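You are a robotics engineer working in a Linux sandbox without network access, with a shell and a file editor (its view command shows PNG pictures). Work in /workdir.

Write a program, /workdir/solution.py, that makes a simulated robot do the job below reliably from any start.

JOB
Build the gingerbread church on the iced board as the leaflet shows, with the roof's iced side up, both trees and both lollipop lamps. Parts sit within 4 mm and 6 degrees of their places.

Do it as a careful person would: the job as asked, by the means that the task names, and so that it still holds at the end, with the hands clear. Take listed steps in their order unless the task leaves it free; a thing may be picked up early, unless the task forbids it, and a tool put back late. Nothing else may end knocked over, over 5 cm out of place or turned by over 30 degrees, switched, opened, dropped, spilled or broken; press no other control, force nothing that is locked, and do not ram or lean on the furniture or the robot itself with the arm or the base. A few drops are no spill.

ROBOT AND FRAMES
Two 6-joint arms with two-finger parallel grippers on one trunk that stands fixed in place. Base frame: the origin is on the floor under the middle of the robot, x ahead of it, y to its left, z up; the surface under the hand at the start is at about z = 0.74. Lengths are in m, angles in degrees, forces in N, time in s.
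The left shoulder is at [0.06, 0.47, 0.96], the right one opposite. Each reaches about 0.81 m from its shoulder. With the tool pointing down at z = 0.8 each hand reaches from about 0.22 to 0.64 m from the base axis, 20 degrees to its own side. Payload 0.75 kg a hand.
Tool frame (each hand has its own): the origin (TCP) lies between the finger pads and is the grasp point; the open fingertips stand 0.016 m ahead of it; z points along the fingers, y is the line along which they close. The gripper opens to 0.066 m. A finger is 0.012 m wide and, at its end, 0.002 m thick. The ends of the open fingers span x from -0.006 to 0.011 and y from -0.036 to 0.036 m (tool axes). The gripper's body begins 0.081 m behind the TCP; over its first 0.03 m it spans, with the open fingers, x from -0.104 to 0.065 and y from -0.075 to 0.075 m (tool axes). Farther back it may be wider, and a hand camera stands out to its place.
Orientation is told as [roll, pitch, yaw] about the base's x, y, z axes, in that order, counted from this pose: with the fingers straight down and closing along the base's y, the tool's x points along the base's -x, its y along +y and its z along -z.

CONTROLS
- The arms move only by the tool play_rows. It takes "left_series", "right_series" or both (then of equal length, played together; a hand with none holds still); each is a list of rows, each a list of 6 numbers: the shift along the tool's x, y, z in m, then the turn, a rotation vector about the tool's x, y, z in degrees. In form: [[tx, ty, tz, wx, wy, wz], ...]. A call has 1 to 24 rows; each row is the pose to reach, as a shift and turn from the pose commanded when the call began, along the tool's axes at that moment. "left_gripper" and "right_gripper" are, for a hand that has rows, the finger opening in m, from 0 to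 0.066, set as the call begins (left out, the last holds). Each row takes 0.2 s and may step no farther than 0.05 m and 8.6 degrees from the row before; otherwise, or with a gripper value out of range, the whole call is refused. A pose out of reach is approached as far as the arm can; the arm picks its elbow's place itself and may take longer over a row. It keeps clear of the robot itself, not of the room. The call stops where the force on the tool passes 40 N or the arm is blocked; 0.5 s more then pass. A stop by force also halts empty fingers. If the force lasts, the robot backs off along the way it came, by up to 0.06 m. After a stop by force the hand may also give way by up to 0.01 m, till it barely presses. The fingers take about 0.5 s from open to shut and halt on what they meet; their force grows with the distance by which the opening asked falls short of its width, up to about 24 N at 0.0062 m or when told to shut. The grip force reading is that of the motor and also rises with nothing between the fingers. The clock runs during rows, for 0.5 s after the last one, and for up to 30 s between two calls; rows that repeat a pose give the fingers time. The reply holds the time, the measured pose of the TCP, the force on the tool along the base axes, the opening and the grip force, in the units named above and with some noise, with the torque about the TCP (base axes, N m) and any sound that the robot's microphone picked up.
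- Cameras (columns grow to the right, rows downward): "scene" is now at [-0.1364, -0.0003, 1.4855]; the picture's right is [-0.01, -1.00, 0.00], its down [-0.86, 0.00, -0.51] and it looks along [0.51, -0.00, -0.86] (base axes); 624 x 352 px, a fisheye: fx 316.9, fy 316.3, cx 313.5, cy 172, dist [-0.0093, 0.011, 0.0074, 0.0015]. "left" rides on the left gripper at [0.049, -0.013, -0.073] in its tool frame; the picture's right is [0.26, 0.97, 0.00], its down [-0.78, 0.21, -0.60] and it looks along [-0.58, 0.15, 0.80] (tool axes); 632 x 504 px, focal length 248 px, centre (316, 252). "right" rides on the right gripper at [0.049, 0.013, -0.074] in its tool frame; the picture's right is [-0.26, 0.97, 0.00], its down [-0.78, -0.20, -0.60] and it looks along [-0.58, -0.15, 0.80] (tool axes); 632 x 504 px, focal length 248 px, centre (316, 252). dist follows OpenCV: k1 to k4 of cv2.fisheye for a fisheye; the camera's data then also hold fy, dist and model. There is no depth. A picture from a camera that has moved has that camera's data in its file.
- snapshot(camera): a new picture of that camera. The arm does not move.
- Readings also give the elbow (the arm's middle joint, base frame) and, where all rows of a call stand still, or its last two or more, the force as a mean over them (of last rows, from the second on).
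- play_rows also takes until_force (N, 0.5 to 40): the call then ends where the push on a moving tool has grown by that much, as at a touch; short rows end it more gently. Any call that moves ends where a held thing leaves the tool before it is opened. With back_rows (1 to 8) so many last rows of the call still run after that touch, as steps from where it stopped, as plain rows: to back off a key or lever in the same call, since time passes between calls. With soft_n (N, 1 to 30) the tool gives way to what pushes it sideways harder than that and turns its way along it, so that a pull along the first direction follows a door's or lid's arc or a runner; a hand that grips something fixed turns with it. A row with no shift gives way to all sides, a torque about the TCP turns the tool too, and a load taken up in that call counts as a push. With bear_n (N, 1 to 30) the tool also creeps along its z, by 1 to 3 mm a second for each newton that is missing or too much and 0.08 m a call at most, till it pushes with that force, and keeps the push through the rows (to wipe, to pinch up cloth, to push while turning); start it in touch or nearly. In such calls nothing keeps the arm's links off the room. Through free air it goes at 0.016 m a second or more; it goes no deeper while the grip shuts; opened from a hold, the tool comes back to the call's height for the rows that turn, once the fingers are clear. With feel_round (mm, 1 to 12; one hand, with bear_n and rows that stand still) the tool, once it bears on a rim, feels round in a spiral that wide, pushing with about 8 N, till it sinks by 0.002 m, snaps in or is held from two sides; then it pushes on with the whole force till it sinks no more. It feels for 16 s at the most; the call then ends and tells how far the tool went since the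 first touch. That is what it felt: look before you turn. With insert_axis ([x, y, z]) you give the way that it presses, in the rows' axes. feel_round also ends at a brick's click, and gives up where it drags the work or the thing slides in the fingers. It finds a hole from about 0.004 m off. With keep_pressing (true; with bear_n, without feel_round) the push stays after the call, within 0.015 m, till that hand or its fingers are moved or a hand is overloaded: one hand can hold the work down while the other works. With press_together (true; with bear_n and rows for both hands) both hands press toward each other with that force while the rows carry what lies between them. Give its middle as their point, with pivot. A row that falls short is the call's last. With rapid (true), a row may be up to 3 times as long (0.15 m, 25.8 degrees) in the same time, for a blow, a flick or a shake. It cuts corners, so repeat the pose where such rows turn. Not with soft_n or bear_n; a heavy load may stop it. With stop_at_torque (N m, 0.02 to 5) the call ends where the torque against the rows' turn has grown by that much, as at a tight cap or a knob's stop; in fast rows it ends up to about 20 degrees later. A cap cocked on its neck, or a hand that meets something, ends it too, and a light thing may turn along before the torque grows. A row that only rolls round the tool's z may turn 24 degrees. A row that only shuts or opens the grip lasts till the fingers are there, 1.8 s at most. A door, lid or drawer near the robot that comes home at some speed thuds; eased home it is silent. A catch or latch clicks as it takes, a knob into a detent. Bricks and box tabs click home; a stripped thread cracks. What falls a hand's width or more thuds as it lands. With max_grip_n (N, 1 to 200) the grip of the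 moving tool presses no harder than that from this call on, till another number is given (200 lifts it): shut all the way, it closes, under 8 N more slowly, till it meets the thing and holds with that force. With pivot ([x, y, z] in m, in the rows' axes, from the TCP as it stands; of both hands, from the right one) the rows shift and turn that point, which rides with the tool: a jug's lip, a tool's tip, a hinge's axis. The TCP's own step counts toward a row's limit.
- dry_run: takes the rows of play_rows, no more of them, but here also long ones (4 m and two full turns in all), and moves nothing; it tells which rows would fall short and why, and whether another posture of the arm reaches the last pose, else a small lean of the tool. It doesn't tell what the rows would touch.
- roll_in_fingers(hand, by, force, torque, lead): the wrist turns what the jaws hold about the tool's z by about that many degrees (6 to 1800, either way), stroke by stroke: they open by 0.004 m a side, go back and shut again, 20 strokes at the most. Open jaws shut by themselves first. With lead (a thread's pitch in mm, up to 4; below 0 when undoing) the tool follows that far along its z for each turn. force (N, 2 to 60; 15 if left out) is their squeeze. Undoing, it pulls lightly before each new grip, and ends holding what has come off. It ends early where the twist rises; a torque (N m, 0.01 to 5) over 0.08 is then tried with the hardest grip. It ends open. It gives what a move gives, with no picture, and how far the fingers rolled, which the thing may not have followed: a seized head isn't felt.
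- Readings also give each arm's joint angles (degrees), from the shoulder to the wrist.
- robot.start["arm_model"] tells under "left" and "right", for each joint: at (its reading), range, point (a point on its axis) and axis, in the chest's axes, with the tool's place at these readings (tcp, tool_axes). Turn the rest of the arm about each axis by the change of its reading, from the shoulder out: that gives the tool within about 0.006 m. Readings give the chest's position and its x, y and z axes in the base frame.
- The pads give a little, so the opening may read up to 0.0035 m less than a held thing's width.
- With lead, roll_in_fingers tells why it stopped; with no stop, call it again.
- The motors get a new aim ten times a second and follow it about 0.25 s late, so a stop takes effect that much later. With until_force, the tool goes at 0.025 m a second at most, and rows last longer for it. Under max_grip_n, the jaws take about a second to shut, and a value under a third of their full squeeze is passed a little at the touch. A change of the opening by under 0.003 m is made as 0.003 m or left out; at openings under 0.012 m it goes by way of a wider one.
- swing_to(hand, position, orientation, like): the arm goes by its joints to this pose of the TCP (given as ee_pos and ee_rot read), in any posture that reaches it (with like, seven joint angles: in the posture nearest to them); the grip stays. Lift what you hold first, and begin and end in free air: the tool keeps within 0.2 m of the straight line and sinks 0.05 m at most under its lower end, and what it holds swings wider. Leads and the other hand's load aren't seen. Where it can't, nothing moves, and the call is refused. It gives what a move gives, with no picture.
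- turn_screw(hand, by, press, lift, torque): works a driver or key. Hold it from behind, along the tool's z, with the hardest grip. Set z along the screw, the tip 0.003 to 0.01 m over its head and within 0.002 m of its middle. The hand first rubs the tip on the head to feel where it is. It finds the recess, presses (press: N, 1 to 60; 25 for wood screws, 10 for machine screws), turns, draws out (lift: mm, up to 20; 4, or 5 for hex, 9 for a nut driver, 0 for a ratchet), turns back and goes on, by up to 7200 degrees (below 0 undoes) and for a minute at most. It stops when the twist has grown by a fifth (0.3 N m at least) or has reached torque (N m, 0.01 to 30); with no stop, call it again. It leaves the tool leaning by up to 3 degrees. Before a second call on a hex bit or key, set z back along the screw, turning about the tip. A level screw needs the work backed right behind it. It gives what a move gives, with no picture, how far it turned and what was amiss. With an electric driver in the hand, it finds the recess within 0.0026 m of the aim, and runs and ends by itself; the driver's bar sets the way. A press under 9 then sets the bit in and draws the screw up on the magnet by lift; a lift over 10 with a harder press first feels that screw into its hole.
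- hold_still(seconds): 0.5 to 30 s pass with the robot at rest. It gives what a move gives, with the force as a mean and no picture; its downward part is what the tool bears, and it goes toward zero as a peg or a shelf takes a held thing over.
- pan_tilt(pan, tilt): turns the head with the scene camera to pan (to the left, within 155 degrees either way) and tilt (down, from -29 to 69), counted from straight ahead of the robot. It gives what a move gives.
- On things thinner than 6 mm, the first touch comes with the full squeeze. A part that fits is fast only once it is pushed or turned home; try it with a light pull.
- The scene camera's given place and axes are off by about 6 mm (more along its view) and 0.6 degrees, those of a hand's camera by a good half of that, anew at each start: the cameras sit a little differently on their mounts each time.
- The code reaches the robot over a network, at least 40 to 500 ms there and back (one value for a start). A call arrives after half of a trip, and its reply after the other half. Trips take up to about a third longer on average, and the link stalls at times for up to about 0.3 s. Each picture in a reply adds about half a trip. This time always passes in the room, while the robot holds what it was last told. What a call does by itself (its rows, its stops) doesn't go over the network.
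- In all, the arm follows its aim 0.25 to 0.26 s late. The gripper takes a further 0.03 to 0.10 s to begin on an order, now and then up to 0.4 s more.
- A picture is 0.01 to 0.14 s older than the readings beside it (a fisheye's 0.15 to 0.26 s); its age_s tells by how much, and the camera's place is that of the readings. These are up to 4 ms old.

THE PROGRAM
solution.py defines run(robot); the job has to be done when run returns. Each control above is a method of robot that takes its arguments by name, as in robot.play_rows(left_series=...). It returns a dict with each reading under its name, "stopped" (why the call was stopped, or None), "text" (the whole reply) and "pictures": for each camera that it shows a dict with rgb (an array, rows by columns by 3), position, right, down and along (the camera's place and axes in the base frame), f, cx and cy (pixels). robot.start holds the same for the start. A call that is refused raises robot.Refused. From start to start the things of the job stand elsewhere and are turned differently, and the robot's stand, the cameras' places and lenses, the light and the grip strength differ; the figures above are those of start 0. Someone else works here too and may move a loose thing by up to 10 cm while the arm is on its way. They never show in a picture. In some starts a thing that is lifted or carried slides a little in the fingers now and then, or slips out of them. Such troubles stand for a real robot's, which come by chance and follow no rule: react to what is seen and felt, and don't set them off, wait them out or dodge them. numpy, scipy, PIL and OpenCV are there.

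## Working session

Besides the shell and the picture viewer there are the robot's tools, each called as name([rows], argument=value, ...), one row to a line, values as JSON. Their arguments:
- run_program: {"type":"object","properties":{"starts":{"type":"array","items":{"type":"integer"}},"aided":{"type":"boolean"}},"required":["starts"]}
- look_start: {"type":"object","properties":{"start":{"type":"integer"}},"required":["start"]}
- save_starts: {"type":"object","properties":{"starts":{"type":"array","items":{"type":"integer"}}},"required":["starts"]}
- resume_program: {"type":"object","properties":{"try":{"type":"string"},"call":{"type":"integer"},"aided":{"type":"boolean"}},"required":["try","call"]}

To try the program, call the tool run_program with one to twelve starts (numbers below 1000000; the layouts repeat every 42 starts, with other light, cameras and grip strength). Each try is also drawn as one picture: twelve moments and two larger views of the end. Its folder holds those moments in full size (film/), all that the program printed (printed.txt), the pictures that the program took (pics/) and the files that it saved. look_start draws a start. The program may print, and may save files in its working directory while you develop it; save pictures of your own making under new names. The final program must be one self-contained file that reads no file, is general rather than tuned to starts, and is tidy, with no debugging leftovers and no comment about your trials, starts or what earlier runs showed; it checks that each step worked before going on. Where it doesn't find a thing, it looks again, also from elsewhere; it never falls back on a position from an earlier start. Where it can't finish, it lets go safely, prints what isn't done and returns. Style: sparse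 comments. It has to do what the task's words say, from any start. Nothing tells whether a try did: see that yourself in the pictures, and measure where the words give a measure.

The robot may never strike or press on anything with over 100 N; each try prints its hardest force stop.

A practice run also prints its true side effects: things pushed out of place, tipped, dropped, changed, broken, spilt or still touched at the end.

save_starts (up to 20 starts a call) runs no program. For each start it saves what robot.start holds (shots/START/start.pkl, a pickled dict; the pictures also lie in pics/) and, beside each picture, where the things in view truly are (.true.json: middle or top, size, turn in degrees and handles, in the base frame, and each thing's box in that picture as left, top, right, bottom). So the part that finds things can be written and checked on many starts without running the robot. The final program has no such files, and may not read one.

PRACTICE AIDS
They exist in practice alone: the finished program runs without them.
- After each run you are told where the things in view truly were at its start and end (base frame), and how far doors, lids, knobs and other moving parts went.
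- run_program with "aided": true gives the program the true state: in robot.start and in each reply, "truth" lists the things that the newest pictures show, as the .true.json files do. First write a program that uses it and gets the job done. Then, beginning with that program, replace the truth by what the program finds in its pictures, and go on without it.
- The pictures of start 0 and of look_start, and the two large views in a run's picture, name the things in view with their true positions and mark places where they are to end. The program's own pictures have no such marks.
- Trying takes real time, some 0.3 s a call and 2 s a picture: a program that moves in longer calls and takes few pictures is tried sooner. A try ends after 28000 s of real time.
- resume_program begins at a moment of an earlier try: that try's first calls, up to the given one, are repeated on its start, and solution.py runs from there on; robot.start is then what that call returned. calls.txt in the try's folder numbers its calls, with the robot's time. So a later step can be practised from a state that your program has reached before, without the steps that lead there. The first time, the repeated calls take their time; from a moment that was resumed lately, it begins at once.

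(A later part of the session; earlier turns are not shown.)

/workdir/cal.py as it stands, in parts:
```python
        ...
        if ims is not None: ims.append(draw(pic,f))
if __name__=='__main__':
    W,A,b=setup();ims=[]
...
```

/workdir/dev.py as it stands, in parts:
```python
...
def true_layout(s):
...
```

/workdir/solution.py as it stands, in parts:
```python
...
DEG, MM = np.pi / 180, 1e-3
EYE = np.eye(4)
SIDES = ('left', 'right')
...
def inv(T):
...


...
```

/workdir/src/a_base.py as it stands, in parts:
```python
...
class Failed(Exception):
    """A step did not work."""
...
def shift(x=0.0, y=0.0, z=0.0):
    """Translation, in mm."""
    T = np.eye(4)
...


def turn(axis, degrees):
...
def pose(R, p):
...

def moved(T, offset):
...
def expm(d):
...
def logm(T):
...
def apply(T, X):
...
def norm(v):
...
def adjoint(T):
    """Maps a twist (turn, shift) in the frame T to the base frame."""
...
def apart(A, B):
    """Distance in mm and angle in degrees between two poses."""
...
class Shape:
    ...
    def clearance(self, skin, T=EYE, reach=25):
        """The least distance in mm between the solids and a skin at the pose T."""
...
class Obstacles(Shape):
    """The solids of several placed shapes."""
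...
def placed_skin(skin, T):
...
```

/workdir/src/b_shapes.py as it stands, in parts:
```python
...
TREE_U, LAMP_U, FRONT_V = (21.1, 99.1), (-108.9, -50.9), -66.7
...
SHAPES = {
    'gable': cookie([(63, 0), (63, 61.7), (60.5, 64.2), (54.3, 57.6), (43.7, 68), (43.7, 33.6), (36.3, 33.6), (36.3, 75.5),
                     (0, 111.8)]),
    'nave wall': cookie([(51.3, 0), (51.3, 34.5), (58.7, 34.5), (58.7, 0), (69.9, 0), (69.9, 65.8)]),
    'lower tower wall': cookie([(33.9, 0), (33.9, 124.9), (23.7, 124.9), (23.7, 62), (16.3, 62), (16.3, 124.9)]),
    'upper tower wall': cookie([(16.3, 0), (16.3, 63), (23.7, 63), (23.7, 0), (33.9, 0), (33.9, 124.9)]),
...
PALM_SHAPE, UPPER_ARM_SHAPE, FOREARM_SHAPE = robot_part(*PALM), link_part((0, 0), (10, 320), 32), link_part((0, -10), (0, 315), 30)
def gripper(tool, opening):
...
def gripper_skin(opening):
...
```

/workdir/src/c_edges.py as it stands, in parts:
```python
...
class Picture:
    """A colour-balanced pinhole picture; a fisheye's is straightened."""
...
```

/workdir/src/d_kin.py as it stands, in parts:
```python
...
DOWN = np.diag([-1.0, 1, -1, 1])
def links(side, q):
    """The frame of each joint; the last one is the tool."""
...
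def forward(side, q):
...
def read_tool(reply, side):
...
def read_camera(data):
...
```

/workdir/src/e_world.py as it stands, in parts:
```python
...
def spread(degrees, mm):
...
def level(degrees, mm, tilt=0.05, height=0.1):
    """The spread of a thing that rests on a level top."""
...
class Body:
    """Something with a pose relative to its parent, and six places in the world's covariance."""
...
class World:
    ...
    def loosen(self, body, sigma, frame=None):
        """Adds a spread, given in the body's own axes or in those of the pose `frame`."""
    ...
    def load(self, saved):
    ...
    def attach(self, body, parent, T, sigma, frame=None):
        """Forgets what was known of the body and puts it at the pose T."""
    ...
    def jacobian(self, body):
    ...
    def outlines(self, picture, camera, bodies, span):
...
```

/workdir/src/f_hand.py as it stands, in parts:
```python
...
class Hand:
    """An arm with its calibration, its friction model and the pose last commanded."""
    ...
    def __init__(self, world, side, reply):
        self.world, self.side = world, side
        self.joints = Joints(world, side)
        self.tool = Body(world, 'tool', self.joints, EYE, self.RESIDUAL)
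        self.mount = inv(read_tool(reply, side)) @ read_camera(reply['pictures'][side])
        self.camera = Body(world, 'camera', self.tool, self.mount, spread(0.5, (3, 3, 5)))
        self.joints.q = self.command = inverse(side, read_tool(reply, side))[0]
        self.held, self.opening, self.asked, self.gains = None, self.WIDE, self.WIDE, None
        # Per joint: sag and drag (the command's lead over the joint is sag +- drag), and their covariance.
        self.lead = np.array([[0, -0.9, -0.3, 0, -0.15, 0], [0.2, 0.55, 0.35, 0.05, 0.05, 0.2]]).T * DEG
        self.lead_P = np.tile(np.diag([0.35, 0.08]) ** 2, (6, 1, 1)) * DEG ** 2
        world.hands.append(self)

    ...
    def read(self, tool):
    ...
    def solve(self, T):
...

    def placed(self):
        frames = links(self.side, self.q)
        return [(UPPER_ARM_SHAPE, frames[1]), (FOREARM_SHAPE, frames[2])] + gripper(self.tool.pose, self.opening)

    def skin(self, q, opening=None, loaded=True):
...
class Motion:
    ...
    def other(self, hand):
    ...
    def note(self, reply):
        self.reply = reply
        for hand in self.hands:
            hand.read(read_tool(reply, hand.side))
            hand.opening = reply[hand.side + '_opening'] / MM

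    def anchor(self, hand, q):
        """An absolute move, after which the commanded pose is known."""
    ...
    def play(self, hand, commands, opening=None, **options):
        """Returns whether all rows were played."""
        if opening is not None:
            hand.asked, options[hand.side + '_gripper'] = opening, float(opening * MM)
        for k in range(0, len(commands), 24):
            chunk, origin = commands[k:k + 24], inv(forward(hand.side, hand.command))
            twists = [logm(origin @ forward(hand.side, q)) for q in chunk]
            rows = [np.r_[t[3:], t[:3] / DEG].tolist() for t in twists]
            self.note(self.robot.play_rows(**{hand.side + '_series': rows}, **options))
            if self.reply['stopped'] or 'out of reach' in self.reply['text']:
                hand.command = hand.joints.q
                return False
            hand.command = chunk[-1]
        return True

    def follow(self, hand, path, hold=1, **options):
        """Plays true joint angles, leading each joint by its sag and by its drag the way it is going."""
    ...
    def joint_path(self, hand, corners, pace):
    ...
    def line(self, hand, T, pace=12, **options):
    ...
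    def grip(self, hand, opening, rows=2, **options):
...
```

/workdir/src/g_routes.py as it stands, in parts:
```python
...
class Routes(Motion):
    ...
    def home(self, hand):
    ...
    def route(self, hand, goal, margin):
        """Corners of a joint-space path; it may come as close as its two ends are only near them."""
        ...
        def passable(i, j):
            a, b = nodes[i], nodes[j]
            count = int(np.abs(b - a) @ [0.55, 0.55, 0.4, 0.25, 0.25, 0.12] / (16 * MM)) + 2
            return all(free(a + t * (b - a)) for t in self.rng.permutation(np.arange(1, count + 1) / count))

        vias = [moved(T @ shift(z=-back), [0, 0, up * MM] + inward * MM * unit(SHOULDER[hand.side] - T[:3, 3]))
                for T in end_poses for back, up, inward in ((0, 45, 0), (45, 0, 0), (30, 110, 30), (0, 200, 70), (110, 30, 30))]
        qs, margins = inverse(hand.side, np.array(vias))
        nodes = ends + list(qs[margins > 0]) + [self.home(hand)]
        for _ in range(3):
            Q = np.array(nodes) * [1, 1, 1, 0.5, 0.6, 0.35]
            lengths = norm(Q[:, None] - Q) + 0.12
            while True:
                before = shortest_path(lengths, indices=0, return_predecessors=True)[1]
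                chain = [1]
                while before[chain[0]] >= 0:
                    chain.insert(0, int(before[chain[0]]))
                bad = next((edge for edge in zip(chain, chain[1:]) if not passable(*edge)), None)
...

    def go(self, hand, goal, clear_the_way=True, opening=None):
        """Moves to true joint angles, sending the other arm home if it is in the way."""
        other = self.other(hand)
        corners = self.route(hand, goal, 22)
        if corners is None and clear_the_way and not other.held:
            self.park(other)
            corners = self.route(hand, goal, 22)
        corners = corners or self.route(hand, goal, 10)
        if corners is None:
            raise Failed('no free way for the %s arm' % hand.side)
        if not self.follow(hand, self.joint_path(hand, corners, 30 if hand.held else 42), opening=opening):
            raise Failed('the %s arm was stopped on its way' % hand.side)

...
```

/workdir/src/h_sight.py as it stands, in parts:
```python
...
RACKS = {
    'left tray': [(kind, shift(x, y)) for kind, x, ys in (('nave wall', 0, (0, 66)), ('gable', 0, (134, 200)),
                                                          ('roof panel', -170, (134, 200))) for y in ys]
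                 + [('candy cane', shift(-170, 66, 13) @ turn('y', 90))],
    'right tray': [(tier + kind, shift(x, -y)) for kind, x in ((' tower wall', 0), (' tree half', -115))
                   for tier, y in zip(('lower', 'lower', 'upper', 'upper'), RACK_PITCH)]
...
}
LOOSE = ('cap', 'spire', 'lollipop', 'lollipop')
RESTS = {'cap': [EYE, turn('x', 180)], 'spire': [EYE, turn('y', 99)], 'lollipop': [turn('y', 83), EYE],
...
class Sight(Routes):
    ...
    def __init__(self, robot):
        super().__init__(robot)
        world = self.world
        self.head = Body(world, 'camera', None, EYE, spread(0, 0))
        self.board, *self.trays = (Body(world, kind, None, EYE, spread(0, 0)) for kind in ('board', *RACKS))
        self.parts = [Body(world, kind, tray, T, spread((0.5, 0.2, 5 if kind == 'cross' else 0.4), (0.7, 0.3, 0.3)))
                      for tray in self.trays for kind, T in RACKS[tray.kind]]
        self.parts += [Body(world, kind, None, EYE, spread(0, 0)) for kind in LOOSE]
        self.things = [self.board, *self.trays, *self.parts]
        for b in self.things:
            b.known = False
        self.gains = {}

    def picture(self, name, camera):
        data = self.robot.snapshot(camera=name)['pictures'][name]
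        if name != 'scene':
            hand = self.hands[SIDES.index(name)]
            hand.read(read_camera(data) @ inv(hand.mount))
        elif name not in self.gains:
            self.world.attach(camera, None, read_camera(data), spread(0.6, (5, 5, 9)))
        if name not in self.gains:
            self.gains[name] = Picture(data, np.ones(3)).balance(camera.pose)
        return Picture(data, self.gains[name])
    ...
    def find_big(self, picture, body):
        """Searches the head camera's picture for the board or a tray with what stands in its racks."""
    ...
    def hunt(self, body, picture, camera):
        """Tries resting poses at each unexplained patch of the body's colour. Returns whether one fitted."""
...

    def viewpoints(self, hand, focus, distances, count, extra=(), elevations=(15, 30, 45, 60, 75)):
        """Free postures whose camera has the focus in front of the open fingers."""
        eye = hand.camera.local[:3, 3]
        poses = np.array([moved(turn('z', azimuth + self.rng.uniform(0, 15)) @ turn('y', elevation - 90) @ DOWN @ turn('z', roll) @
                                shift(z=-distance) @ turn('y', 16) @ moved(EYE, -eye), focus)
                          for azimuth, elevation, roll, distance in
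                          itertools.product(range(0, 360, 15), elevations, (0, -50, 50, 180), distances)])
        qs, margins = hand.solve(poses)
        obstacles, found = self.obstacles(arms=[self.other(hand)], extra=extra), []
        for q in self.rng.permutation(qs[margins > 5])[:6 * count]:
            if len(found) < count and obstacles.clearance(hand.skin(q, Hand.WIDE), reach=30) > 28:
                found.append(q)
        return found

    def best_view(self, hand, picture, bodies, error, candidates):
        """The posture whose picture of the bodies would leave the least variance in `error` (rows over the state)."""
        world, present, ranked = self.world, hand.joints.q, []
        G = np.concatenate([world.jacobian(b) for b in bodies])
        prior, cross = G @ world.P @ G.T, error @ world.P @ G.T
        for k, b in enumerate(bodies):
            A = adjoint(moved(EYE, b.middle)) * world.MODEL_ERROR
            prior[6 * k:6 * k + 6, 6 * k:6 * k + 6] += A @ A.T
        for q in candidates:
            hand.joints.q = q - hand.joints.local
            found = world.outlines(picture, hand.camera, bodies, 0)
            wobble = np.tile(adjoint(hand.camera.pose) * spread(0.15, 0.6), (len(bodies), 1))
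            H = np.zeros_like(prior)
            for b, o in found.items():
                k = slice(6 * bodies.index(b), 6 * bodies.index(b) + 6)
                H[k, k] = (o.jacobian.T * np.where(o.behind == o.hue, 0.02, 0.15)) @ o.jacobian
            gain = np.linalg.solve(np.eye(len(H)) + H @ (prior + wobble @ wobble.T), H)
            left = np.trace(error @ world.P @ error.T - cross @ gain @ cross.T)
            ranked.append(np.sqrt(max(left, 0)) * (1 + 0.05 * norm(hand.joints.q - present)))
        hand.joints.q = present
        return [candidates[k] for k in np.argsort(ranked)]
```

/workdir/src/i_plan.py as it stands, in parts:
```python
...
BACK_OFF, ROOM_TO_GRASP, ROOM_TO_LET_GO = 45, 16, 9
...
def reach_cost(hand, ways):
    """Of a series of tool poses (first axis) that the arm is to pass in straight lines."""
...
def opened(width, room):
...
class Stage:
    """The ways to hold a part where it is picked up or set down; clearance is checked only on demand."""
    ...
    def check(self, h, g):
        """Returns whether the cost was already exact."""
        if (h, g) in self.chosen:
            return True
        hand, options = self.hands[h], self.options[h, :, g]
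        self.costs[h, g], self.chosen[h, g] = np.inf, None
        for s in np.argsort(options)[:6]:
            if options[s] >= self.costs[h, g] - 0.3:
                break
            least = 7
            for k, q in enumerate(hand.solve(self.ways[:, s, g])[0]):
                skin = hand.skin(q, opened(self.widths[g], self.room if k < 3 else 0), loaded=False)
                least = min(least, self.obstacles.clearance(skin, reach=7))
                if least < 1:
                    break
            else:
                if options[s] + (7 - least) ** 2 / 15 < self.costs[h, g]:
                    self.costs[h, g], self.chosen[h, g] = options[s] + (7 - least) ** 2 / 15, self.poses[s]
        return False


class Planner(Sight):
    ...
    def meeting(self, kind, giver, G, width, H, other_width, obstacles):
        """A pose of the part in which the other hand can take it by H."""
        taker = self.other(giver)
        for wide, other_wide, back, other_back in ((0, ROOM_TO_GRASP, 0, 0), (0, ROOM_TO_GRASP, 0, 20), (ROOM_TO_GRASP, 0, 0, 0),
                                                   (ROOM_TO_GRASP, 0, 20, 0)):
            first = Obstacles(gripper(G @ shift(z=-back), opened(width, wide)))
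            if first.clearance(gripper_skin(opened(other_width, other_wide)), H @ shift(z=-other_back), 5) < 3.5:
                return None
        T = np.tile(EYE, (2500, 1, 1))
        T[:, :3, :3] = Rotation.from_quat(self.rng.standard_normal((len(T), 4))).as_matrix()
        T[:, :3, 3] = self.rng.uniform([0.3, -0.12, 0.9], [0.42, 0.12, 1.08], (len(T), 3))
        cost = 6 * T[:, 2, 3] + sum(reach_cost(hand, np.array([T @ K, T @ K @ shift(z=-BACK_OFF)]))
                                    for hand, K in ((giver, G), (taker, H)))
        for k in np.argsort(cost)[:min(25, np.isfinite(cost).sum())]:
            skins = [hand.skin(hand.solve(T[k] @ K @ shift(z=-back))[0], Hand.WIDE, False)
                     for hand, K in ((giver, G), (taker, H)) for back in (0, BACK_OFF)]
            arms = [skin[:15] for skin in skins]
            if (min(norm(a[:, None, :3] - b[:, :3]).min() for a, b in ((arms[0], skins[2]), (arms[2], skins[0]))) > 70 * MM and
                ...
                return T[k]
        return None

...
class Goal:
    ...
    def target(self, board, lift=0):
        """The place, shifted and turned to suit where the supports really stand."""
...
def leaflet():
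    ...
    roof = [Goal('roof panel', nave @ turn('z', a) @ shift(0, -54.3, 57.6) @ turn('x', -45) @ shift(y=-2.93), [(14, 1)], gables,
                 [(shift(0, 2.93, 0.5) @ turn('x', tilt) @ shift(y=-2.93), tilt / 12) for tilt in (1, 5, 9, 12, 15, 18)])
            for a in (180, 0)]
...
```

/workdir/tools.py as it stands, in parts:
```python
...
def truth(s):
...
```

```bash
cd /workdir && python3 - <<'E'
p='src/h_sight.py';s=open(p).read()
s=s.replace("""        self.head = Body(world, 'camera', None, EYE, spread(0, 0))
""","""        self.neck = Body(world, 'neck', None, EYE, spread(0, 0))
        self.head = Body(world, 'camera', self.neck, EYE, spread(0.6, (5, 5, 9)))
""")
s=s.replace("""        self.gains = {}

    def picture(self, name, camera):
        data = self.robot.snapshot(camera=name)['pictures'][name]
        if name != 'scene':
            hand = self.hands[SIDES.index(name)]
            hand.read(read_camera(data) @ inv(hand.mount))
        elif name not in self.gains:
            self.world.attach(camera, None, read_camera(data), spread(0.6, (5, 5, 9)))
""","""        self.gains = {}
        self.lens = {side: Picture(robot.start['pictures'][side], np.ones(3)) for side in SIDES}

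    def picture(self, name, camera):
        data = self.robot.snapshot(camera=name)['pictures'][name]
        if name == 'scene':
            self.neck.local = read_camera(data)
        else:
            hand = self.hands[SIDES.index(name)]
            hand.read(read_camera(data) @ inv(hand.mount))
""")
s=s.replace("def best_view(self, hand, picture, bodies, error, candidates):","def best_views(self, hand, bodies, error, candidates):")
s=s.replace('''"""The posture whose picture of the bodies would leave the least variance in `error` (rows over the state)."""''','''"""Sorts postures by the variance that a picture of the bodies would leave in `error` (rows over the state)."""''')
s=s.replace("found = world.outlines(picture, hand.camera, bodies, 0)\n            wobble","found = world.outlines(self.lens[hand.side], hand.camera, bodies, 0)\n            wobble")
s+='''
    def watch(self, hand, focus, bodies, error, distances=(150, 190), **limits):
        """Takes a picture from the most telling viewpoint that the arm can get to."""
        for q in self.best_views(hand, bodies, error, self.viewpoints(hand, focus, distances, 24, **limits))[:4]:
            if self.travel(hand, q, Hand.WIDE):
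                return self.look(hand)
        return None

    def error_rows(self, body, others, frame, levers):
        """Rows over the state: the body's error against the others, in mm, at a frame with these levers for turns."""
        J = self.world.jacobian(body) - np.mean([self.world.jacobian(b) for b in others], axis=0)
        return np.r_[levers, np.ones(3) / MM][:, None] * (adjoint(inv(frame)) @ J)

    def uncertainty(self, error):
        return np.sqrt(np.trace(error @ self.world.P @ error.T))
'''
open(p,'w').write(s)
p='src/g_routes.py';s=open(p).read()
a=s.index("    def go(self, hand, goal")
s=s[:a]+'''    def travel(self, hand, goal, opening=None):
        """Moves to true joint angles if there is a free way."""
        present, hand.opening = hand.opening, opening or hand.opening
        corners = self.route(hand, goal, 22) or self.route(hand, goal, 10)
        hand.opening = present
        if corners and not self.follow(hand, self.joint_path(hand, corners, 30 if hand.held else 42), opening=opening):
            raise Failed('the %s arm was stopped on its way' % hand.side)
        return bool(corners)

    def go(self, hand, T, opening=None):
        goal, margin = hand.solve(T)
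        if margin < -3 or not self.travel(hand, goal, opening):
            raise Failed('no free way for the %s arm' % hand.side)

    def park(self, hand):
        if np.abs(hand.q - self.home(hand)).max() > 4 * DEG:
            self.go(hand, forward(hand.side, self.home(hand)))
'''
open(p,'w').write(s)
p='src/f_hand.py';s=open(p).read()
s=s.replace("self.held, self.opening, self.asked, self.gains = None, self.WIDE, self.WIDE, None","self.held, self.width, self.opening = None, 0, self.WIDE")
s=s.replace("hand.asked, options[hand.side + '_gripper'] = opening, float(opening * MM)","options[hand.side + '_gripper'] = float(opening * MM)")
open(p,'w').write(s)
E
cat > src/j_work.py <<'E'


# ---------------------------------------------------------------- the work

class Builder(Planner):
    """Finds the parts, carries each to its place and checks it there."""

    def __init__(self, robot):
        super().__init__(robot)
        self.goals = leaflet()

    def survey(self):
        self.robot.pan_tilt(pan=0, tilt=52)
        for hand in self.hands:
            self.anchor(hand, self.home(hand))
        picture = self.picture('scene', self.head)
        for body in (*self.trays, self.board):
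            if not self.find_big(picture, body):
                raise Failed('the %s was not found' % body.kind)
        self.leaflet_anchor = self.trays[0].pose
        for hand, tray, e in zip(self.hands, self.trays, (1, -1)):
            error = np.eye(len(self.world.P))[np.r_[hand.joints.slot, hand.camera.slot]] * np.repeat([300, 100, 1 / MM], [6, 3, 3])[:, None]
            stops = [(tray, (-50, e * 100, 30), 290), (tray, (-190, e * 30, 20), 260), (tray, (-190, e * 170, 20), 260)]
            for body, spot, distance in stops + [(self.board, (0, 0, 0), 260)] * 3:
                bodies = [b for b in self.things if b.known and body in (b, b.parent)]
                picture = self.watch(hand, apply(body.pose, np.array(spot) * MM), bodies, error, (distance,), elevations=(45, 60, 75, 88))
                for part in self.parts if picture else ():
                    if not part.known:
                        self.hunt(part, picture, hand.camera)
            self.park(hand)
        self.surveyed = True

    def draw_board_near(self):
        """Slides the board toward the robot by a lamp socket, so that both arms reach all of it."""
        board, T = self.board, self.board.pose
        front = apply(T, board.shape.corners)[:, 0].min()
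        way = min(T[0, 3] - 0.35, front - (self.trays[0].pose[0, 3] - 0.28)) / MM
        others = Obstacles(self.world.placed([board]))
        way = next((d - 5 for d in np.arange(5, way, 5) if others.clearance(board.shape.skin, shift(-d) @ T) < 6), way)
        if way < 20:
            return
        G = np.array([shift(u, FRONT_V, 7) @ spin @ turn('y', tilt) @ DOWN @ shift(-3, 0, -11)
                      for u in LAMP_U for spin in SPINS for tilt in (-30, -15, 0, 15, 30)])
        stage = Stage(self, T[None], norm(G[:, :3, 3]) / (40 * MM) + 8 * G[:, 2, 2], G, np.full(len(G), 18), 0, 12, self.obstacles())
        stage.costs += [reach_cost(hand, np.array([T @ G, shift(-way) @ T @ G])) for hand in self.hands]
        while not stage.check(*np.unravel_index(stage.costs.argmin(), stage.costs.shape)):
            pass
        h, g = np.unravel_index(stage.costs.argmin(), stage.costs.shape)
        hand = self.hands[h]
        self.close_on(hand, board, G[g], 18)
        before = hand.tool.pose
        self.line(hand, shift(-way) @ before, 8)
        self.world.attach(board, None, moved(board.pose, (hand.tool.pose - before)[:3, 3] * [1, 1, 0]), level(5, 2, 0.3, 0.5), hand.tool.pose @ inv(G[g]) @ moved(EYE, G[g, :3, 3]))
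        self.follow(hand, [hand.q])
        self.withdraw(hand, 40)
        self.look(hand)
        self.park(hand)

    def close_on(self, hand, body, G, width):
        narrow, obstacles = opened(width, ROOM_TO_GRASP), self.obstacles(arms=[self.other(hand)])
        before = body.pose @ G @ shift(z=-BACK_OFF)
        free = [w for w in (Hand.WIDE, 45) if obstacles.clearance(hand.skin(hand.solve(before)[0], w)) > 10]
        self.go(hand, before, max(free + [narrow]))
        self.look(hand)
        self.grip(hand, narrow)
        self.line(hand, body.pose @ G @ shift(z=-25))
        self.line(hand, body.pose @ G, 6)
        self.grip(hand, 0, 4)
        if abs(hand.opening + 2 - width) > 3 + 0.1 * width:
            self.withdraw(hand, narrow)
            raise Failed('the fingers missed the ' + body.kind)

    def take(self, hand, part, G, width):
        self.close_on(hand, part, G, width)
        slid = expm(logm(inv(part.pose @ G) @ hand.tool.pose) * [0, 1, 0, 1, 0, 1])
        rounded = part.kind in BARRELS or part.kind == 'cap'
        sigma = spread((1.5, 4, 1.5) if rounded else (0.7, 2.5, 0.7), (2, 0.3, 2))
        self.world.attach(part, hand.tool, hand.tool.pose @ inv(G @ slid), sigma, hand.tool.pose)
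        hand.held, hand.width = part, width

    def withdraw(self, hand, opening):
        self.grip(hand, opening, 3)
        hand.held = None
        self.line(hand, hand.tool.pose @ shift(z=-BACK_OFF), 7)

    def carry(self, part, goal):
        """Brings the part into the hand that will seat it. Returns that hand and the part's pose relative to its target."""
        (hand, G, width, _), *_ = self.plan(part, goal)[0]
        self.take(hand, part, G, width)
        self.line(hand, shift(z=40) @ hand.tool.pose, 7)
        for _ in range(4):
            self.look(hand)
            holds, release = self.plan(part, goal)
            if len(holds) == 1:
                return hand, release
            giver, (hand, G, width, at) = hand, holds[1]
            self.go(giver, at @ inv(part.local))
            self.take(hand, part, G, width)
            self.withdraw(giver, opened(giver.width, ROOM_TO_GRASP))
            self.park(giver)
        raise Failed('the %s never came to lie well in a hand' % part.kind)

    def seat(self, hand, goal, release):
        part, watcher, world = hand.held, self.other(hand), self.world
        supports = [g.part for g in goal.supports] or [self.board]

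        def tool_at(lift):
            return shift(z=lift) @ goal.target(self.board, lift) @ release @ inv(part.local)

        def height():
            return (hand.tool.pose - tool_at(0))[2, 3] / MM

        self.go(hand, tool_at(goal.hover))
        self.look(hand)
        level_frame = moved(self.board.pose, (part.pose - self.board.pose)[:3, 3])
        error = self.error_rows(part, supports, level_frame, [30, 30, part.shape.radius / MM / 2])
        sweep = [(s, T) for K in (tool_at(0), tool_at(0) @ shift(z=-BACK_OFF)) for s, T in gripper(K, Hand.WIDE)]
        for _ in range(2):
            if self.uncertainty(error) > 0.5:
                self.watch(watcher, part.pose[:3, 3] - [0, 0, 15 * MM], [part, *supports], error, extra=sweep)
        for start, end in goal.gates:
            for _ in range(12):
                self.line(hand, tool_at(start), 6)
                self.line(hand, tool_at(end - 2), 4)
                if height() < end + 1.5:
                    break
                world.loosen(part, spread((0.2, 1, 0.2), (0.3, 0.1, 0.3)), hand.tool.pose)
                world.loosen(self.board, level(0.1, 0.3))
                self.line(hand, tool_at(start), 6)
                self.look(hand)
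                self.look(watcher)
            else:
                raise Failed('the %s does not go in' % part.kind)
        if goal.gates[-1][1] > 1:
            self.line(hand, tool_at(-1.5), 5)
        self.follow(hand, [hand.q])
        world.attach(part, self.board, goal.target(self.board), spread(1.5, 1.2))
        self.withdraw(hand, opened(hand.width, ROOM_TO_LET_GO))
        world.loosen(self.board, level(0.1, 0.3))
        self.look(watcher)
        self.look(hand)
        goal.part = part
        self.park(watcher)
        self.park(hand)

    def install(self, goal):
        used = [g.part for g in self.goals]
        part = min((p for p in self.parts if p.kind == goal.kind and p.known and p not in used), key=lambda p: norm(p.middle - self.board.middle))
        self.seat(*(lambda hand, release: (hand, goal, release))(*self.carry(part, goal)))

    def build(self):
        self.survey()
        self.draw_board_near()
        for goal in self.goals:
            self.install(goal)


def run(robot):
    Builder(robot).build()
E
cat > fake.py <<'E'
"""Kinematic stand-in for the robot, with vision replaced by the truth: tests planning only."""
from dev import *
class Fake:
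    class Refused(Exception): pass
    def __init__(s,n):
        s.start=start(n);s.T={d:read_tool(s.start,d) for d in SIDES};s.open={d:.066 for d in SIDES};s.calls=0;s.rows=0;s.width=6
    def reply(s):
        r={'stopped':None,'text':''};s.calls+=1
        for d in SIDES:
            r[d+'_ee_pos']=s.T[d][:3,3].tolist();r[d+'_ee_rot']=Rotation.from_matrix((s.T[d]@DOWN)[:3,:3]).as_euler('xyz',degrees=True).tolist();r[d+'_opening']=s.open[d]
        return r
    def pan_tilt(s,**k): return s.reply()
    def swing_to(s,hand,position,orientation):
        s.T[hand]=pose(Rotation.from_euler('xyz',orientation,degrees=True).as_matrix(),position)@DOWN;return s.reply()
    def play_rows(s,**k):
        for d in SIDES:
            if d+'_series' in k:
                R=np.array(k[d+'_series']);P=[EYE]+[expm(np.r_[r[3:]*DEG,r[:3]]) for r in R];s.rows+=len(R)
                for a,b in zip(P,P[1:]):
                    mm,dg=apart(a,b);assert mm<50 and dg<8.6,(mm,dg)
                s.T[d]=s.T[d]@P[-1]
                if d+'_gripper' in k: s.open[d]=k[d+'_gripper'] or (s.width-2)*MM
        return s.reply()
LAY=pickle.load(open('tmp/loose.pkl','rb')) if os.path.exists('tmp/loose.pkl') else {}
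class Dry(Builder):
    def __init__(s,n):
        super().__init__(Fake(n));s.n=n;s.notes=[];s.looks=0
        for h in s.hands: h.lead[:]=0;h.learn=lambda *a:None
    def survey(s):
        L=true_layout(s.n)
        for h in s.hands: s.anchor(h,s.home(h))
        for b in [s.board]+s.trays: s.world.attach(b,None,L[b.kind],level(.3,1))
        for b in s.parts: b.known=b.parent is not None
        for b,T in zip(s.parts[-4:],loose_poses(s.n,L)): s.world.attach(b,None,T,level(1,1))
        s.leaflet_anchor=s.trays[0].pose;s.surveyed=True
    def look(s,hand,within=0): s.looks+=1;return True
    def watch(s,hand,focus,bodies,error,distances=(150,190),**limits):
        v=s.viewpoints(hand,focus,distances,3,**limits)
        if not any(s.travel(hand,q,66) for q in v): s.notes.append('noview')
        s.world.P*=1e-3
        return True
    def close_on(s,hand,body,G,width): s.robot.width=width;super().close_on(hand,body,G,width)
    def plan(s,part,goal):
        t=time.time();holds,rel=super().plan(part,goal)
        if part.parent not in [h.tool for h in s.hands]: s.notes.append(''.join(h[0].side[0].upper() for h in holds)+('(%.0f)'%(time.time()-t) if time.time()-t>5 else ''))
        return holds,rel
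def rest(kind,R,xy,z0):
    T=R.copy();T[:3,3]=np.r_[xy,z0-apply(R,SHAPES[kind].corners)[:,2].min()];return T
def loose_poses(n,L):
    out=[L['right tray']@shift(-230,-20,6),L['right tray']@shift(-230,-110,0)];rng=np.random.default_rng(n)
    if n%42 in (11,18,20,28,41): out[1]=L['right tray']@rest('spire',turn('z',rng.uniform(0,360))@turn('y',99),[-.23,-.11],0)
    lol=[t for t in truth(n) if t['name']=='lollipop']
    for t in lol:
        R=turn('z',t['yaw'])@turn('y',t['tilt']);c=np.array(t['centre']);out.append(moved(R,c-R[:3,2]*.0345))
    for x in (-145,-210)[:2-len(lol)]: out.append(L['left tray']@shift(x,0,0))
    return out
if __name__=='__main__':
    for n in map(int,sys.argv[1:]):
        t=time.time();B=Dry(n);B.survey();x0=B.board.pose[0,3]
        try:
            B.draw_board_near()
            for g in B.goals: B.install(g)
        except Failed as e: B.notes.append('FAILED '+str(e))
        print(n,'bx %.3f->%.3f by %.2f'%(x0,B.board.pose[0,3],B.board.pose[1,3]),' '.join(B.notes),'calls',B.robot.calls,'rows',B.robot.rows,'%.0fs'%(time.time()-t),flush=True)
E
python3 fake.py 0
```

```text
0 bx 0.511->0.390 by 0.04 L noview noview L noview L noview L noview RL noview RL noview RL(6) R L noview L R LR(8) FAILED the candy cane never came to lie well in a hand calls 288 rows 2954 67s
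```

```bash
cd /workdir && cat > t1.py <<'E'
from fake import *
B=Dry(0);B.survey();B.draw_board_near()
op=B.plan
def plan(part,goal):
    holds,rel=op(part,goal)
    print(part.kind,[(h.side,(G[:3,3]/MM).round(0),G[:3,2].round(2)) for h,G,w,at in holds],(goal.target(B.board)@rel@holds[-1][1])[:3,2],rel[:3,3]/MM)
    return holds,rel
B.plan=plan
ov=B.viewpoints
def vp(hand,focus,distances,count,**k):
    v=ov(hand,focus,distances,count,**k);print('  views',hand.side,len(v),len(ov(hand,focus,distances,100,**k)),len(ov(hand,focus,distances,100)));return v
B.viewpoints=vp
for g in B.goals: B.install(g)
E
python3 t1.py 2>&1 | cut -c1-220
```

```text
gable [('left', array([ 3.,  0., 99.]), array([ 0.,  0., -1.]))] [ 0.  0. -1.] [0. 0. 0.]
gable [('left', array([ 3., -0., 99.]), array([-0.,  0., -1.]))] [ 0. -0. -1.] [0. 0. 0.]
  views right 0 0 0
  views right 0 0 0
gable [('left', array([ 3.,  0., 97.]), array([ 0.5 ,  0.  , -0.87]))] [ 0.5  -0.01 -0.87] [0. 0. 0.]
gable [('left', array([ 3., -0., 97.]), array([ 0.5 ,  0.  , -0.87]))] [ 0.5  -0.01 -0.87] [0. 0. 0.]
  views right 0 0 0
nave wall [('left', array([ 2., -0., 53.]), array([ 0.26, -0.  , -0.97]))] [-0.   -0.26 -0.97] [0. 0. 0.]
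nave wall [('left', array([ 2.,  0., 53.]), array([ 0.26, -0.  , -0.97]))] [-0.   -0.26 -0.97] [0. 0. 0.]
  views right 0 0 1
nave wall [('left', array([ 8.,  0., 55.]), array([ 0.26,  0.  , -0.97]))] [-0.   -0.26 -0.97] [0. 0. 0.]
nave wall [('left', array([ 8.,  0., 55.]), array([ 0.26, -0.  , -0.97]))] [-0.   -0.26 -0.97] [0. 0. 0.]
  views right 0 0 1
lower tower wall [('right', array([-32.,   0.,  66.]), array([ 0.87, -0.  , -0.5 ])), ('left', array([ -1.,   0., 114.]), array([-0.71,  0.  , -0.71]))] [ 0.71 -0.01 -0.71] [0. 0. 0.]
lower tower wall [('right', array([-32.,   0.,  66.]), array([ 0.87, -0.  , -0.5 ])), ('left', array([ -1.,   0., 114.]), array([-0.71, -0.  , -0.71]))] [ 0.71 -0.01 -0.71] [0. 0. 0.]
lower tower wall [('left', array([ -1.,   0., 114.]), array([-0.71, -0.  , -0.71]))] [ 0.71 -0.01 -0.71] [0. 0. 0.]
  views right 0 0 0
lower tower wall [('right', array([-37.,   0.,  88.]), array([ 0.87, -0.  , -0.5 ])), ('left', array([  4.,  -0., 116.]), array([-0.5 ,  0.  , -0.87]))] [ 0.5  -0.01 -0.87] [0. 0. 0.]
lower tower wall [('right', array([-37.,   0.,  88.]), array([ 0.87,  0.  , -0.5 ])), ('left', array([  4.,   0., 116.]), array([-0.5 , -0.  , -0.87]))] [ 0.5  -0.01 -0.87] [0. 0. 0.]
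lower tower wall [('left', array([  4.,  -0., 116.]), array([-0.5 , -0.  , -0.87]))] [ 0.5  -0.01 -0.87] [0. 0. 0.]
  views right 0 0 0
upper tower wall [('right', array([-37.,   0.,  99.]), array([ 0.87, -0.  , -0.5 ])), ('left', array([ -2.,   0., 121.]), array([-0.26,  0.  , -0.97]))] [-0.   -0.26 -0.97] [0. 0. 0.]
upper tower wall [('right', array([-37.,   0.,  99.]), array([ 0.87, -0.  , -0.5 ])), ('left', array([ -2.,   0., 121.]), array([-0.26, -0.  , -0.97]))] [-0.   -0.26 -0.97] [0. 0. 0.]
upper tower wall [('left', array([ -2.,   0., 121.]), array([-0.26, -0.  , -0.97]))] [-0.   -0.26 -0.97] [0. 0. 0.]
  views right 1 12 26
upper tower wall [('right', array([-34.,   0., 107.]), array([ 0.5 , -0.  , -0.87]))] [ 0.01  0.5  -0.87] [0. 0. 0.]
upper tower wall [('right', array([-34.,   0., 107.]), array([ 0.5 , -0.  , -0.87]))] [ 0.01  0.5  -0.87] [0. 0. 0.]
  views left 2 47 52
roof panel [('left', array([-1.,  0., 61.]), array([-0.26,  0.  , -0.97]))] [ 0.43 -0.27 -0.86] [-0.    0.14 -0.41]
roof panel [('left', array([-1.,  0., 61.]), array([-0.26, -0.  , -0.97]))] [ 0.43 -0.27 -0.86] [-0.    0.14 -0.41]
  views right 0 0 2
roof panel [('left', array([-37.,   0.,  71.]), array([ 0.26,  0.  , -0.97]))] [-0.44 -0.25 -0.86] [ 0.    0.14 -0.41]
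roof panel [('left', array([-37.,   0.,  71.]), array([ 0.26, -0.  , -0.97]))] [-0.44 -0.25 -0.86] [ 0.    0.14 -0.41]
  views right 2 30 34
cap [('right', array([ 4., -0., 13.]), array([ 0.71, -0.  , -0.71]))] [ 0.01  0.71 -0.71] [0. 0. 0.]
cap [('right', array([ 4., -0., 13.]), array([ 0.71,  0.  , -0.71]))] [ 0.01  0.71 -0.71] [0. 0. 0.]
  views left 3 47 51
candy cane [('left', array([-7.,  0., 23.]), array([ 0.87,  0.  , -0.5 ])), ('right', array([ 0.,  9., -5.]), array([-0.  , -0.97,  0.26]))] [ 0.    0.26 -0.97] [-2.  0.  0.]
candy cane [('left', array([-7.,  0., 23.]), array([ 0.87,  0.  , -0.5 ])), ('right', array([ 0.,  9., -5.]), array([-0.  , -0.97,  0.26]))] [ 0.    0.26 -0.97] [-2.  0.  0.]
candy cane [('right', array([ 0.,  9., -5.]), array([-0.  , -0.97,  0.26])), ('left', array([ 3., -0., 51.]), array([ 0.,  0., -1.])), ('right', array([ 0.,  9., -5.]), array([-0.  , -0.97,  0.26]))] [ 0.    0.26 -0.97] 
candy cane [('left', array([ 3.,  0., 51.]), array([ 0., -0., -1.])), ('right', array([ 0.,  9., -5.]), array([-0.  , -0.97,  0.26]))] [ 0.    0.26 -0.97] [-2.  0.  0.]
candy cane [('right', array([ 0.,  9., -5.]), array([-0.  , -0.97,  0.26])), ('left', array([ 3.,  0., 51.]), array([ 0., -0., -1.])), ('right', array([ 0.,  9., -5.]), array([-0.  , -0.97,  0.26]))] [ 0.    0.26 -0.97] 
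Traceback (most recent call last):
  File "/workdir/t1.py", line 13, in <module>
    for g in B.goals: B.install(g)
                      ~~~~~~~~~^^^
  File "/workdir/src/j_work.py", line 149, in install
    self.seat(*(lambda hand, release: (hand, goal, release))(*self.carry(part, goal)))
                                                              ~~~~~~~~~~^^^^^^^^^^^^
  File "/workdir/src/j_work.py", line 101, in carry
    raise Failed('the %s never came to lie well in a hand' % part.kind)
dev.Failed: the candy cane never came to lie well in a hand
```

```bash
cd /workdir && sed -i 's/for s in np.argsort(options)\[:6\]:/for s in np.argsort(options)[:40]:/' src/i_plan.py && cat > t1.py <<'E'
from fake import *
B=Dry(0);B.survey();B.draw_board_near()
def vp(hand,focus,distances,count,extra=(),elevations=(15,30,45,60,75)):
    self=B
    eye = hand.camera.local[:3, 3];print(eye,focus)
    P=list(itertools.product(range(0, 360, 15), elevations, (0, -50, 50, 180), (150,190,230,270)))
    poses = np.array([moved(turn('z', azimuth + self.rng.uniform(0, 15)) @ turn('y', elevation - 90) @ DOWN @ turn('z', roll) @
                                shift(z=-distance) @ turn('y', 16) @ moved(EYE, -eye), focus)
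                          for azimuth, elevation, roll, distance in P])
    qs, margins = hand.solve(poses);P=np.array(P)
    o1=self.obstacles();o2=Obstacles(self.other(hand).placed())
    k=np.nonzero(margins>5)[0];C=np.array([[o.clearance(hand.skin(qs[i],66),reach=40) for o in (o1,o2)] for i in k])
    for d in (150,190,230,270):
        for e in elevations:
            m=(P[k,3]==d)&(P[k,1]==e);print(d,e,m.sum(),[(C[m].min(1)>c).sum() for c in (10,18,28)],(C[m]>28).sum(0))
    sys.exit()
B.viewpoints=vp
for g in B.goals: B.install(g)
E
python3 t1.py 2>&1 | cut -c1-220
```

```text
[ 0.05  0.01 -0.07] [0.42 0.04 0.76]
150 15 16 [np.int64(0), np.int64(0), np.int64(0)] [ 0 10]
150 30 18 [np.int64(1), np.int64(0), np.int64(0)] [0 4]
150 45 31 [np.int64(0), np.int64(0), np.int64(0)] [0 7]
150 60 28 [np.int64(1), np.int64(1), np.int64(0)] [0 0]
150 75 20 [np.int64(0), np.int64(0), np.int64(0)] [0 0]
190 15 19 [np.int64(3), np.int64(2), np.int64(0)] [ 0 14]
190 30 23 [np.int64(4), np.int64(0), np.int64(0)] [5 7]
190 45 33 [np.int64(0), np.int64(0), np.int64(0)] [6 7]
190 60 34 [np.int64(0), np.int64(0), np.int64(0)] [2 0]
190 75 19 [np.int64(0), np.int64(0), np.int64(0)] [2 0]
230 15 22 [np.int64(3), np.int64(1), np.int64(0)] [ 0 22]
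230 30 22 [np.int64(6), np.int64(3), np.int64(2)] [ 4 12]
230 45 35 [np.int64(3), np.int64(2), np.int64(0)] [23  8]
230 60 32 [np.int64(4), np.int64(2), np.int64(0)] [12  0]
230 75 23 [np.int64(0), np.int64(0), np.int64(0)] [10  0]
270 15 25 [np.int64(7), np.int64(3), np.int64(1)] [ 1 25]
270 30 24 [np.int64(13), np.int64(6), np.int64(5)] [ 9 20]
270 45 35 [np.int64(13), np.int64(6), np.int64(1)] [27  8]
270 60 32 [np.int64(4), np.int64(3), np.int64(3)] [31  4]
270 75 20 [np.int64(0), np.int64(0), np.int64(0)] [20  0]
```

```bash
cd /workdir && python3 - <<'E'
p='src/h_sight.py';s=open(p).read()
a=s.index("    def viewpoints(");b=s.index("    def best_views")
s=s[:a]+'''    def viewpoints(self, hand, focus, distances, count, extra=(), elevations=(8, 70), room=15):
        """Free postures whose camera has the focus before or between the open fingers."""
        azimuth, elevation, roll, aim, distance = self.rng.uniform(*zip((0, 360), elevations, (0, 360), (4, 32), distances), (3000, 5)).T
        sight = Rotation.from_euler('ZYZ', np.c_[azimuth, 90 + elevation, roll], degrees=True)
        poses = np.tile(EYE, (len(aim), 1, 1))
        poses[:, :3, :3] = (sight * Rotation.from_rotvec(np.outer(aim, [0, DEG, 0]))).as_matrix()
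        poses[:, :3, 3] = focus - sight.apply(np.outer(distance, [0, 0, MM])) - poses[:, :3, :3] @ hand.camera.local[:3, 3]
        qs, margins = hand.solve(poses)
        obstacles = self.obstacles(arms=[self.other(hand)], extra=extra)
        free = (q for q in qs[margins > 5][:400] if obstacles.clearance(hand.skin(q, Hand.WIDE), reach=room + 1) > room)
        return list(itertools.islice(free, count))

'''+s[b:]
s=s.replace("distances=(150, 190), **limits","distances=(140, 270), **limits")
open(p,'w').write(s)
p='src/j_work.py';s=open(p).read()
s=s.replace("error, (distance,), elevations=(45, 60, 75, 88))","error, (distance - 20, distance + 20), elevations=(45, 88), room=28)")
open(p,'w').write(s)
p='fake.py';s=open(p).read()
s=s.replace("distances=(150,190)","distances=(140,270)")
open(p,'w').write(s)
p='src/i_plan.py';s=open(p).read()
s=s.replace("tilt / 12) for","tilt / 5) for")
open(p,'w').write(s)
E
(python3 fake.py 0 1 2 3 4 5 > tmp/f0.txt 2>&1 & python3 fake.py 6 7 18 19 20 27 > tmp/f1.txt 2>&1; wait); cat tmp/f0.txt tmp/f1.txt
```

```text
0 bx 0.511->0.390 by 0.04 L L L L RL RL RL(6) R L L R L(12) R R R R L LRL R R calls 444 rows 4793 86s
1 bx 0.439->0.350 by 0.12 L L L L RL RL RL RL L FAILED no free way for the left arm calls 226 rows 2486 37s
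2 bx 0.505->0.388 by 0.03 L LR L L R RL RL R L L R L(8) R R R R FAILED no way to carry the lollipop calls 345 rows 3647 44s
3 bx 0.405->0.350 by 0.03 L L L L R RL R R L L R L(8) R R R R L LR R R calls 418 rows 4525 52s
4 bx 0.512->0.392 by 0.08 L L L L RL RL RL RL L L L L(10) R R R R L LR R R calls 446 rows 4773 60s
/workdir/src/f_hand.py:99: UserWarning: Gimbal lock detected. Setting third angle to zero since it is not possible to uniquely determine all angles.
  self.note(self.robot.play_rows(**{hand.side + '_series': rows}, **options))
5 bx 0.360->0.360 by 0.14 L L L L R R R R L L(9) R L(10) R RL L RL noview L L RL(6) FAILED no free way for the left arm calls 356 rows 3751 67s
6 bx 0.502->0.390 by 0.04 L L L L RL RL RL(6) RL FAILED no free way for the right arm calls 203 rows 2166 32s
7 bx 0.405->0.350 by 0.13 L L L L RL RL RL RL L L L L(9) L RL R R L LR R R calls 455 rows 4966 86s
18 bx 0.386->0.386 by 0.13 FAILED no free way for the left arm calls 2 rows 0 1s
19 bx 0.421->0.421 by 0.12 FAILED no free way for the left arm calls 2 rows 0 1s
/workdir/src/f_hand.py:99: UserWarning: Gimbal lock detected. Setting third angle to zero since it is not possible to uniquely determine all angles.
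  self.note(self.robot.play_rows(**{hand.side + '_series': rows}, **options))
20 bx 0.453->0.377 by 0.11 L L L L R R RL RL L L L L(7) R RL R RL L LR R R calls 433 rows 4577 59s
27 bx 0.460->0.460 by 0.08 FAILED no free way for the left arm calls 2 rows 0 1s
```

```bash
cd /workdir && cat > t1.py <<'E'
from fake import *
import traceback
def why(B,hand,q):
    sk=hand.skin(q)
    items=[(b.kind,[(b.shape,b.pose)]) for b in B.things if b.known and b is not hand.held]+[('platform',[(PLATFORM,EYE)]),('table',[(TABLE_TOP,EYE)]),('leaflet',[(LEAFLET,B.leaflet_anchor)]),('arm',B.other(hand).placed())]
    return [(n,round(c,1)) for n,p in items if (c:=Obstacles(p).clearance(sk))<20]
for n in map(int,sys.argv[1:]):
    B=Dry(n);B.survey()
    ot=B.travel
    def travel(hand,goal,opening=None):
        r=ot(hand,goal,opening)
        if not r: print(n,hand.side,'held',hand.held and hand.held.kind,'from',hand.q/DEG,why(B,hand,hand.q),'to',goal/DEG,why(B,hand,goal),opening,[f.name for f in traceback.extract_stack()][-4:-1])
        return r
    B.travel=travel
    try:
        B.draw_board_near()
        for g in B.goals: B.install(g)
    except Failed as e: print(n,e,[f.name for f in traceback.extract_tb(e.__traceback__)])
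E
(python3 t1.py 18 1 5 > tmp/f0.txt 2>&1 & python3 t1.py 19 27 6 > tmp/f1.txt 2>&1; wait); cat tmp/f0.txt tmp/f1.txt | cut -c1-330
```

```text
/workdir/src/f_hand.py:99: UserWarning: Gimbal lock detected. Setting third angle to zero since it is not possible to uniquely determine all angles.
  self.note(self.robot.play_rows(**{hand.side + '_series': rows}, **options))
18 no free way for the left arm ['<module>', 'draw_board_near', 'close_on', 'close_on', 'go']
1 left held roof panel from [ -1.04   9.93 122.75  -0.3   62.32  -0.86] [] to [-59.57  22.71 108.37  71.04  28.24 157.39] [('nave wall', np.float64(18.7)), ('gable', np.float64(14.6)), ('gable', np.float64(14.6)), ('upper tower wall', np.float64(13.6))] None ['install', 'seat', 'go']
1 no free way for the left arm ['<module>', 'install', 'seat', 'go']
5 left held None from [-3.69 -9.23 98.46  0.   90.77 -3.69] [] to [-65.2   32.07  53.27  14.18  72.47 -55.83] [('upper tree half', np.float64(17.0)), ('arm', np.float64(-8.5))] 22 ['close_on', 'close_on', 'go']
5 no free way for the left arm ['<module>', 'install', 'carry', 'take', 'close_on', 'close_on', 'go']
19 no free way for the left arm ['<module>', 'draw_board_near', 'close_on', 'close_on', 'go']
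27 no free way for the left arm ['<module>', 'draw_board_near', 'close_on', 'close_on', 'go']
6 right held None from [  85.7    17.92   91.97  -57.76   62.46 -121.68] [('upper tower wall', np.float64(11.4)), ('arm', np.float64(-1.0))] to [ 3.69 -9.23 98.46  0.   90.77  3.69] [] None ['carry', 'park', 'go']
6 no free way for the right arm ['<module>', 'install', 'carry', 'park', 'go']
```

```bash
cd /workdir && python3 - <<'E'
p='src/i_plan.py';s=open(p).read()
a=s.index("        taker = self.other(giver)\n");b=s.index("        T = np.tile(EYE, (2500")
s=s[:a]+'''        taker = self.other(giver)
        for (A, a), (B, b) in itertools.permutations(((G, width), (H, other_width))):
            holding, coming = Obstacles(gripper(A, a)), gripper_skin(opened(b, ROOM_TO_GRASP))
            if any(holding.clearance(coming, B @ shift(z=-back), 12) < 3.5 + back / 6 for back in (0, 20, BACK_OFF)):
                return None
'''+s[b:]
a=s.index("            skins = [hand.skin(hand.solve(T[k]");b=s.index("        return None\n\n    def plan")
s=s[:a]+'''            postures = [(hand, hand.solve(T[k] @ np.array([K, K @ shift(z=-BACK_OFF)]))[0]) for hand, K in ((giver, G), (taker, H))]
            skins = [np.concatenate([hand.skin(q, Hand.WIDE, False) for q in qs]) for hand, qs in postures]
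            arms = [Obstacles([link for q in qs for link in hand.arm(q)]) for hand, qs in postures]
            if all(o.clearance(skin) > 22 for o, skin in zip([obstacles] * 3 + arms, [placed_skin(SHAPES[kind].skin, T[k])] + skins + skins[::-1])):
                return T[k]
'''+s[b:]
open(p,'w').write(s)
p='src/f_hand.py';s=open(p).read()
s=s.replace('''    def placed(self):
        frames = links(self.side, self.q)
        return [(UPPER_ARM_SHAPE, frames[1]), (FOREARM_SHAPE, frames[2])] + gripper(self.tool.pose, self.opening)
''','''    def arm(self, q):
        return list(zip((UPPER_ARM_SHAPE, FOREARM_SHAPE), links(self.side, q)[1:]))

    def placed(self):
        return self.arm(self.q) + gripper(self.tool.pose, self.opening)
''')
open(p,'w').write(s)
p='src/g_routes.py';s=open(p).read()
s=s.replace('''        nodes = ends + list(qs[margins > 0]) + [self.home(hand)]
''','''        raised = [np.r_[a[0], a[1] - up * DEG, a[2], b[3:]] for a in ends for up, b in ((10, a), (30, ends[0]), (30, ends[1]))]
        nodes = ends + list(qs[margins > 0]) + raised + [self.home(hand)]
''')
open(p,'w').write(s)
p='src/j_work.py';s=open(p).read()
s=s.replace("np.full(len(G), 18), 0, 12, self.obstacles())","np.full(len(G), 28), 0, 6, self.obstacles())")
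s=s.replace("""        hand = self.hands[h]
        self.close_on(hand, board""","""        hand = self.hands[h]
        if stage.costs[h, g] == np.inf:
            raise Failed('no hold on the board')
        self.close_on(hand, board""")
open(p,'w').write(s)
E
sed -i 's/^from dev import \*/from dev import *\nimport warnings;warnings.simplefilter("ignore")/' fake.py
(python3 t1.py 18 1 5 2 > tmp/f0.txt 2>&1 & python3 t1.py 19 27 6 > tmp/f1.txt 2>&1; wait); cat tmp/f0.txt tmp/f1.txt | cut -c1-330
```

```text
18 no way to carry the lower tree half ['<module>', 'install', 'carry', 'plan', 'plan']
2 no way to carry the lollipop ['<module>', 'install', 'carry', 'plan', 'plan']
19 no way to carry the lollipop ['<module>', 'install', 'carry', 'plan', 'plan']
6 no way to carry the lollipop ['<module>', 'install', 'carry', 'plan', 'plan']
```

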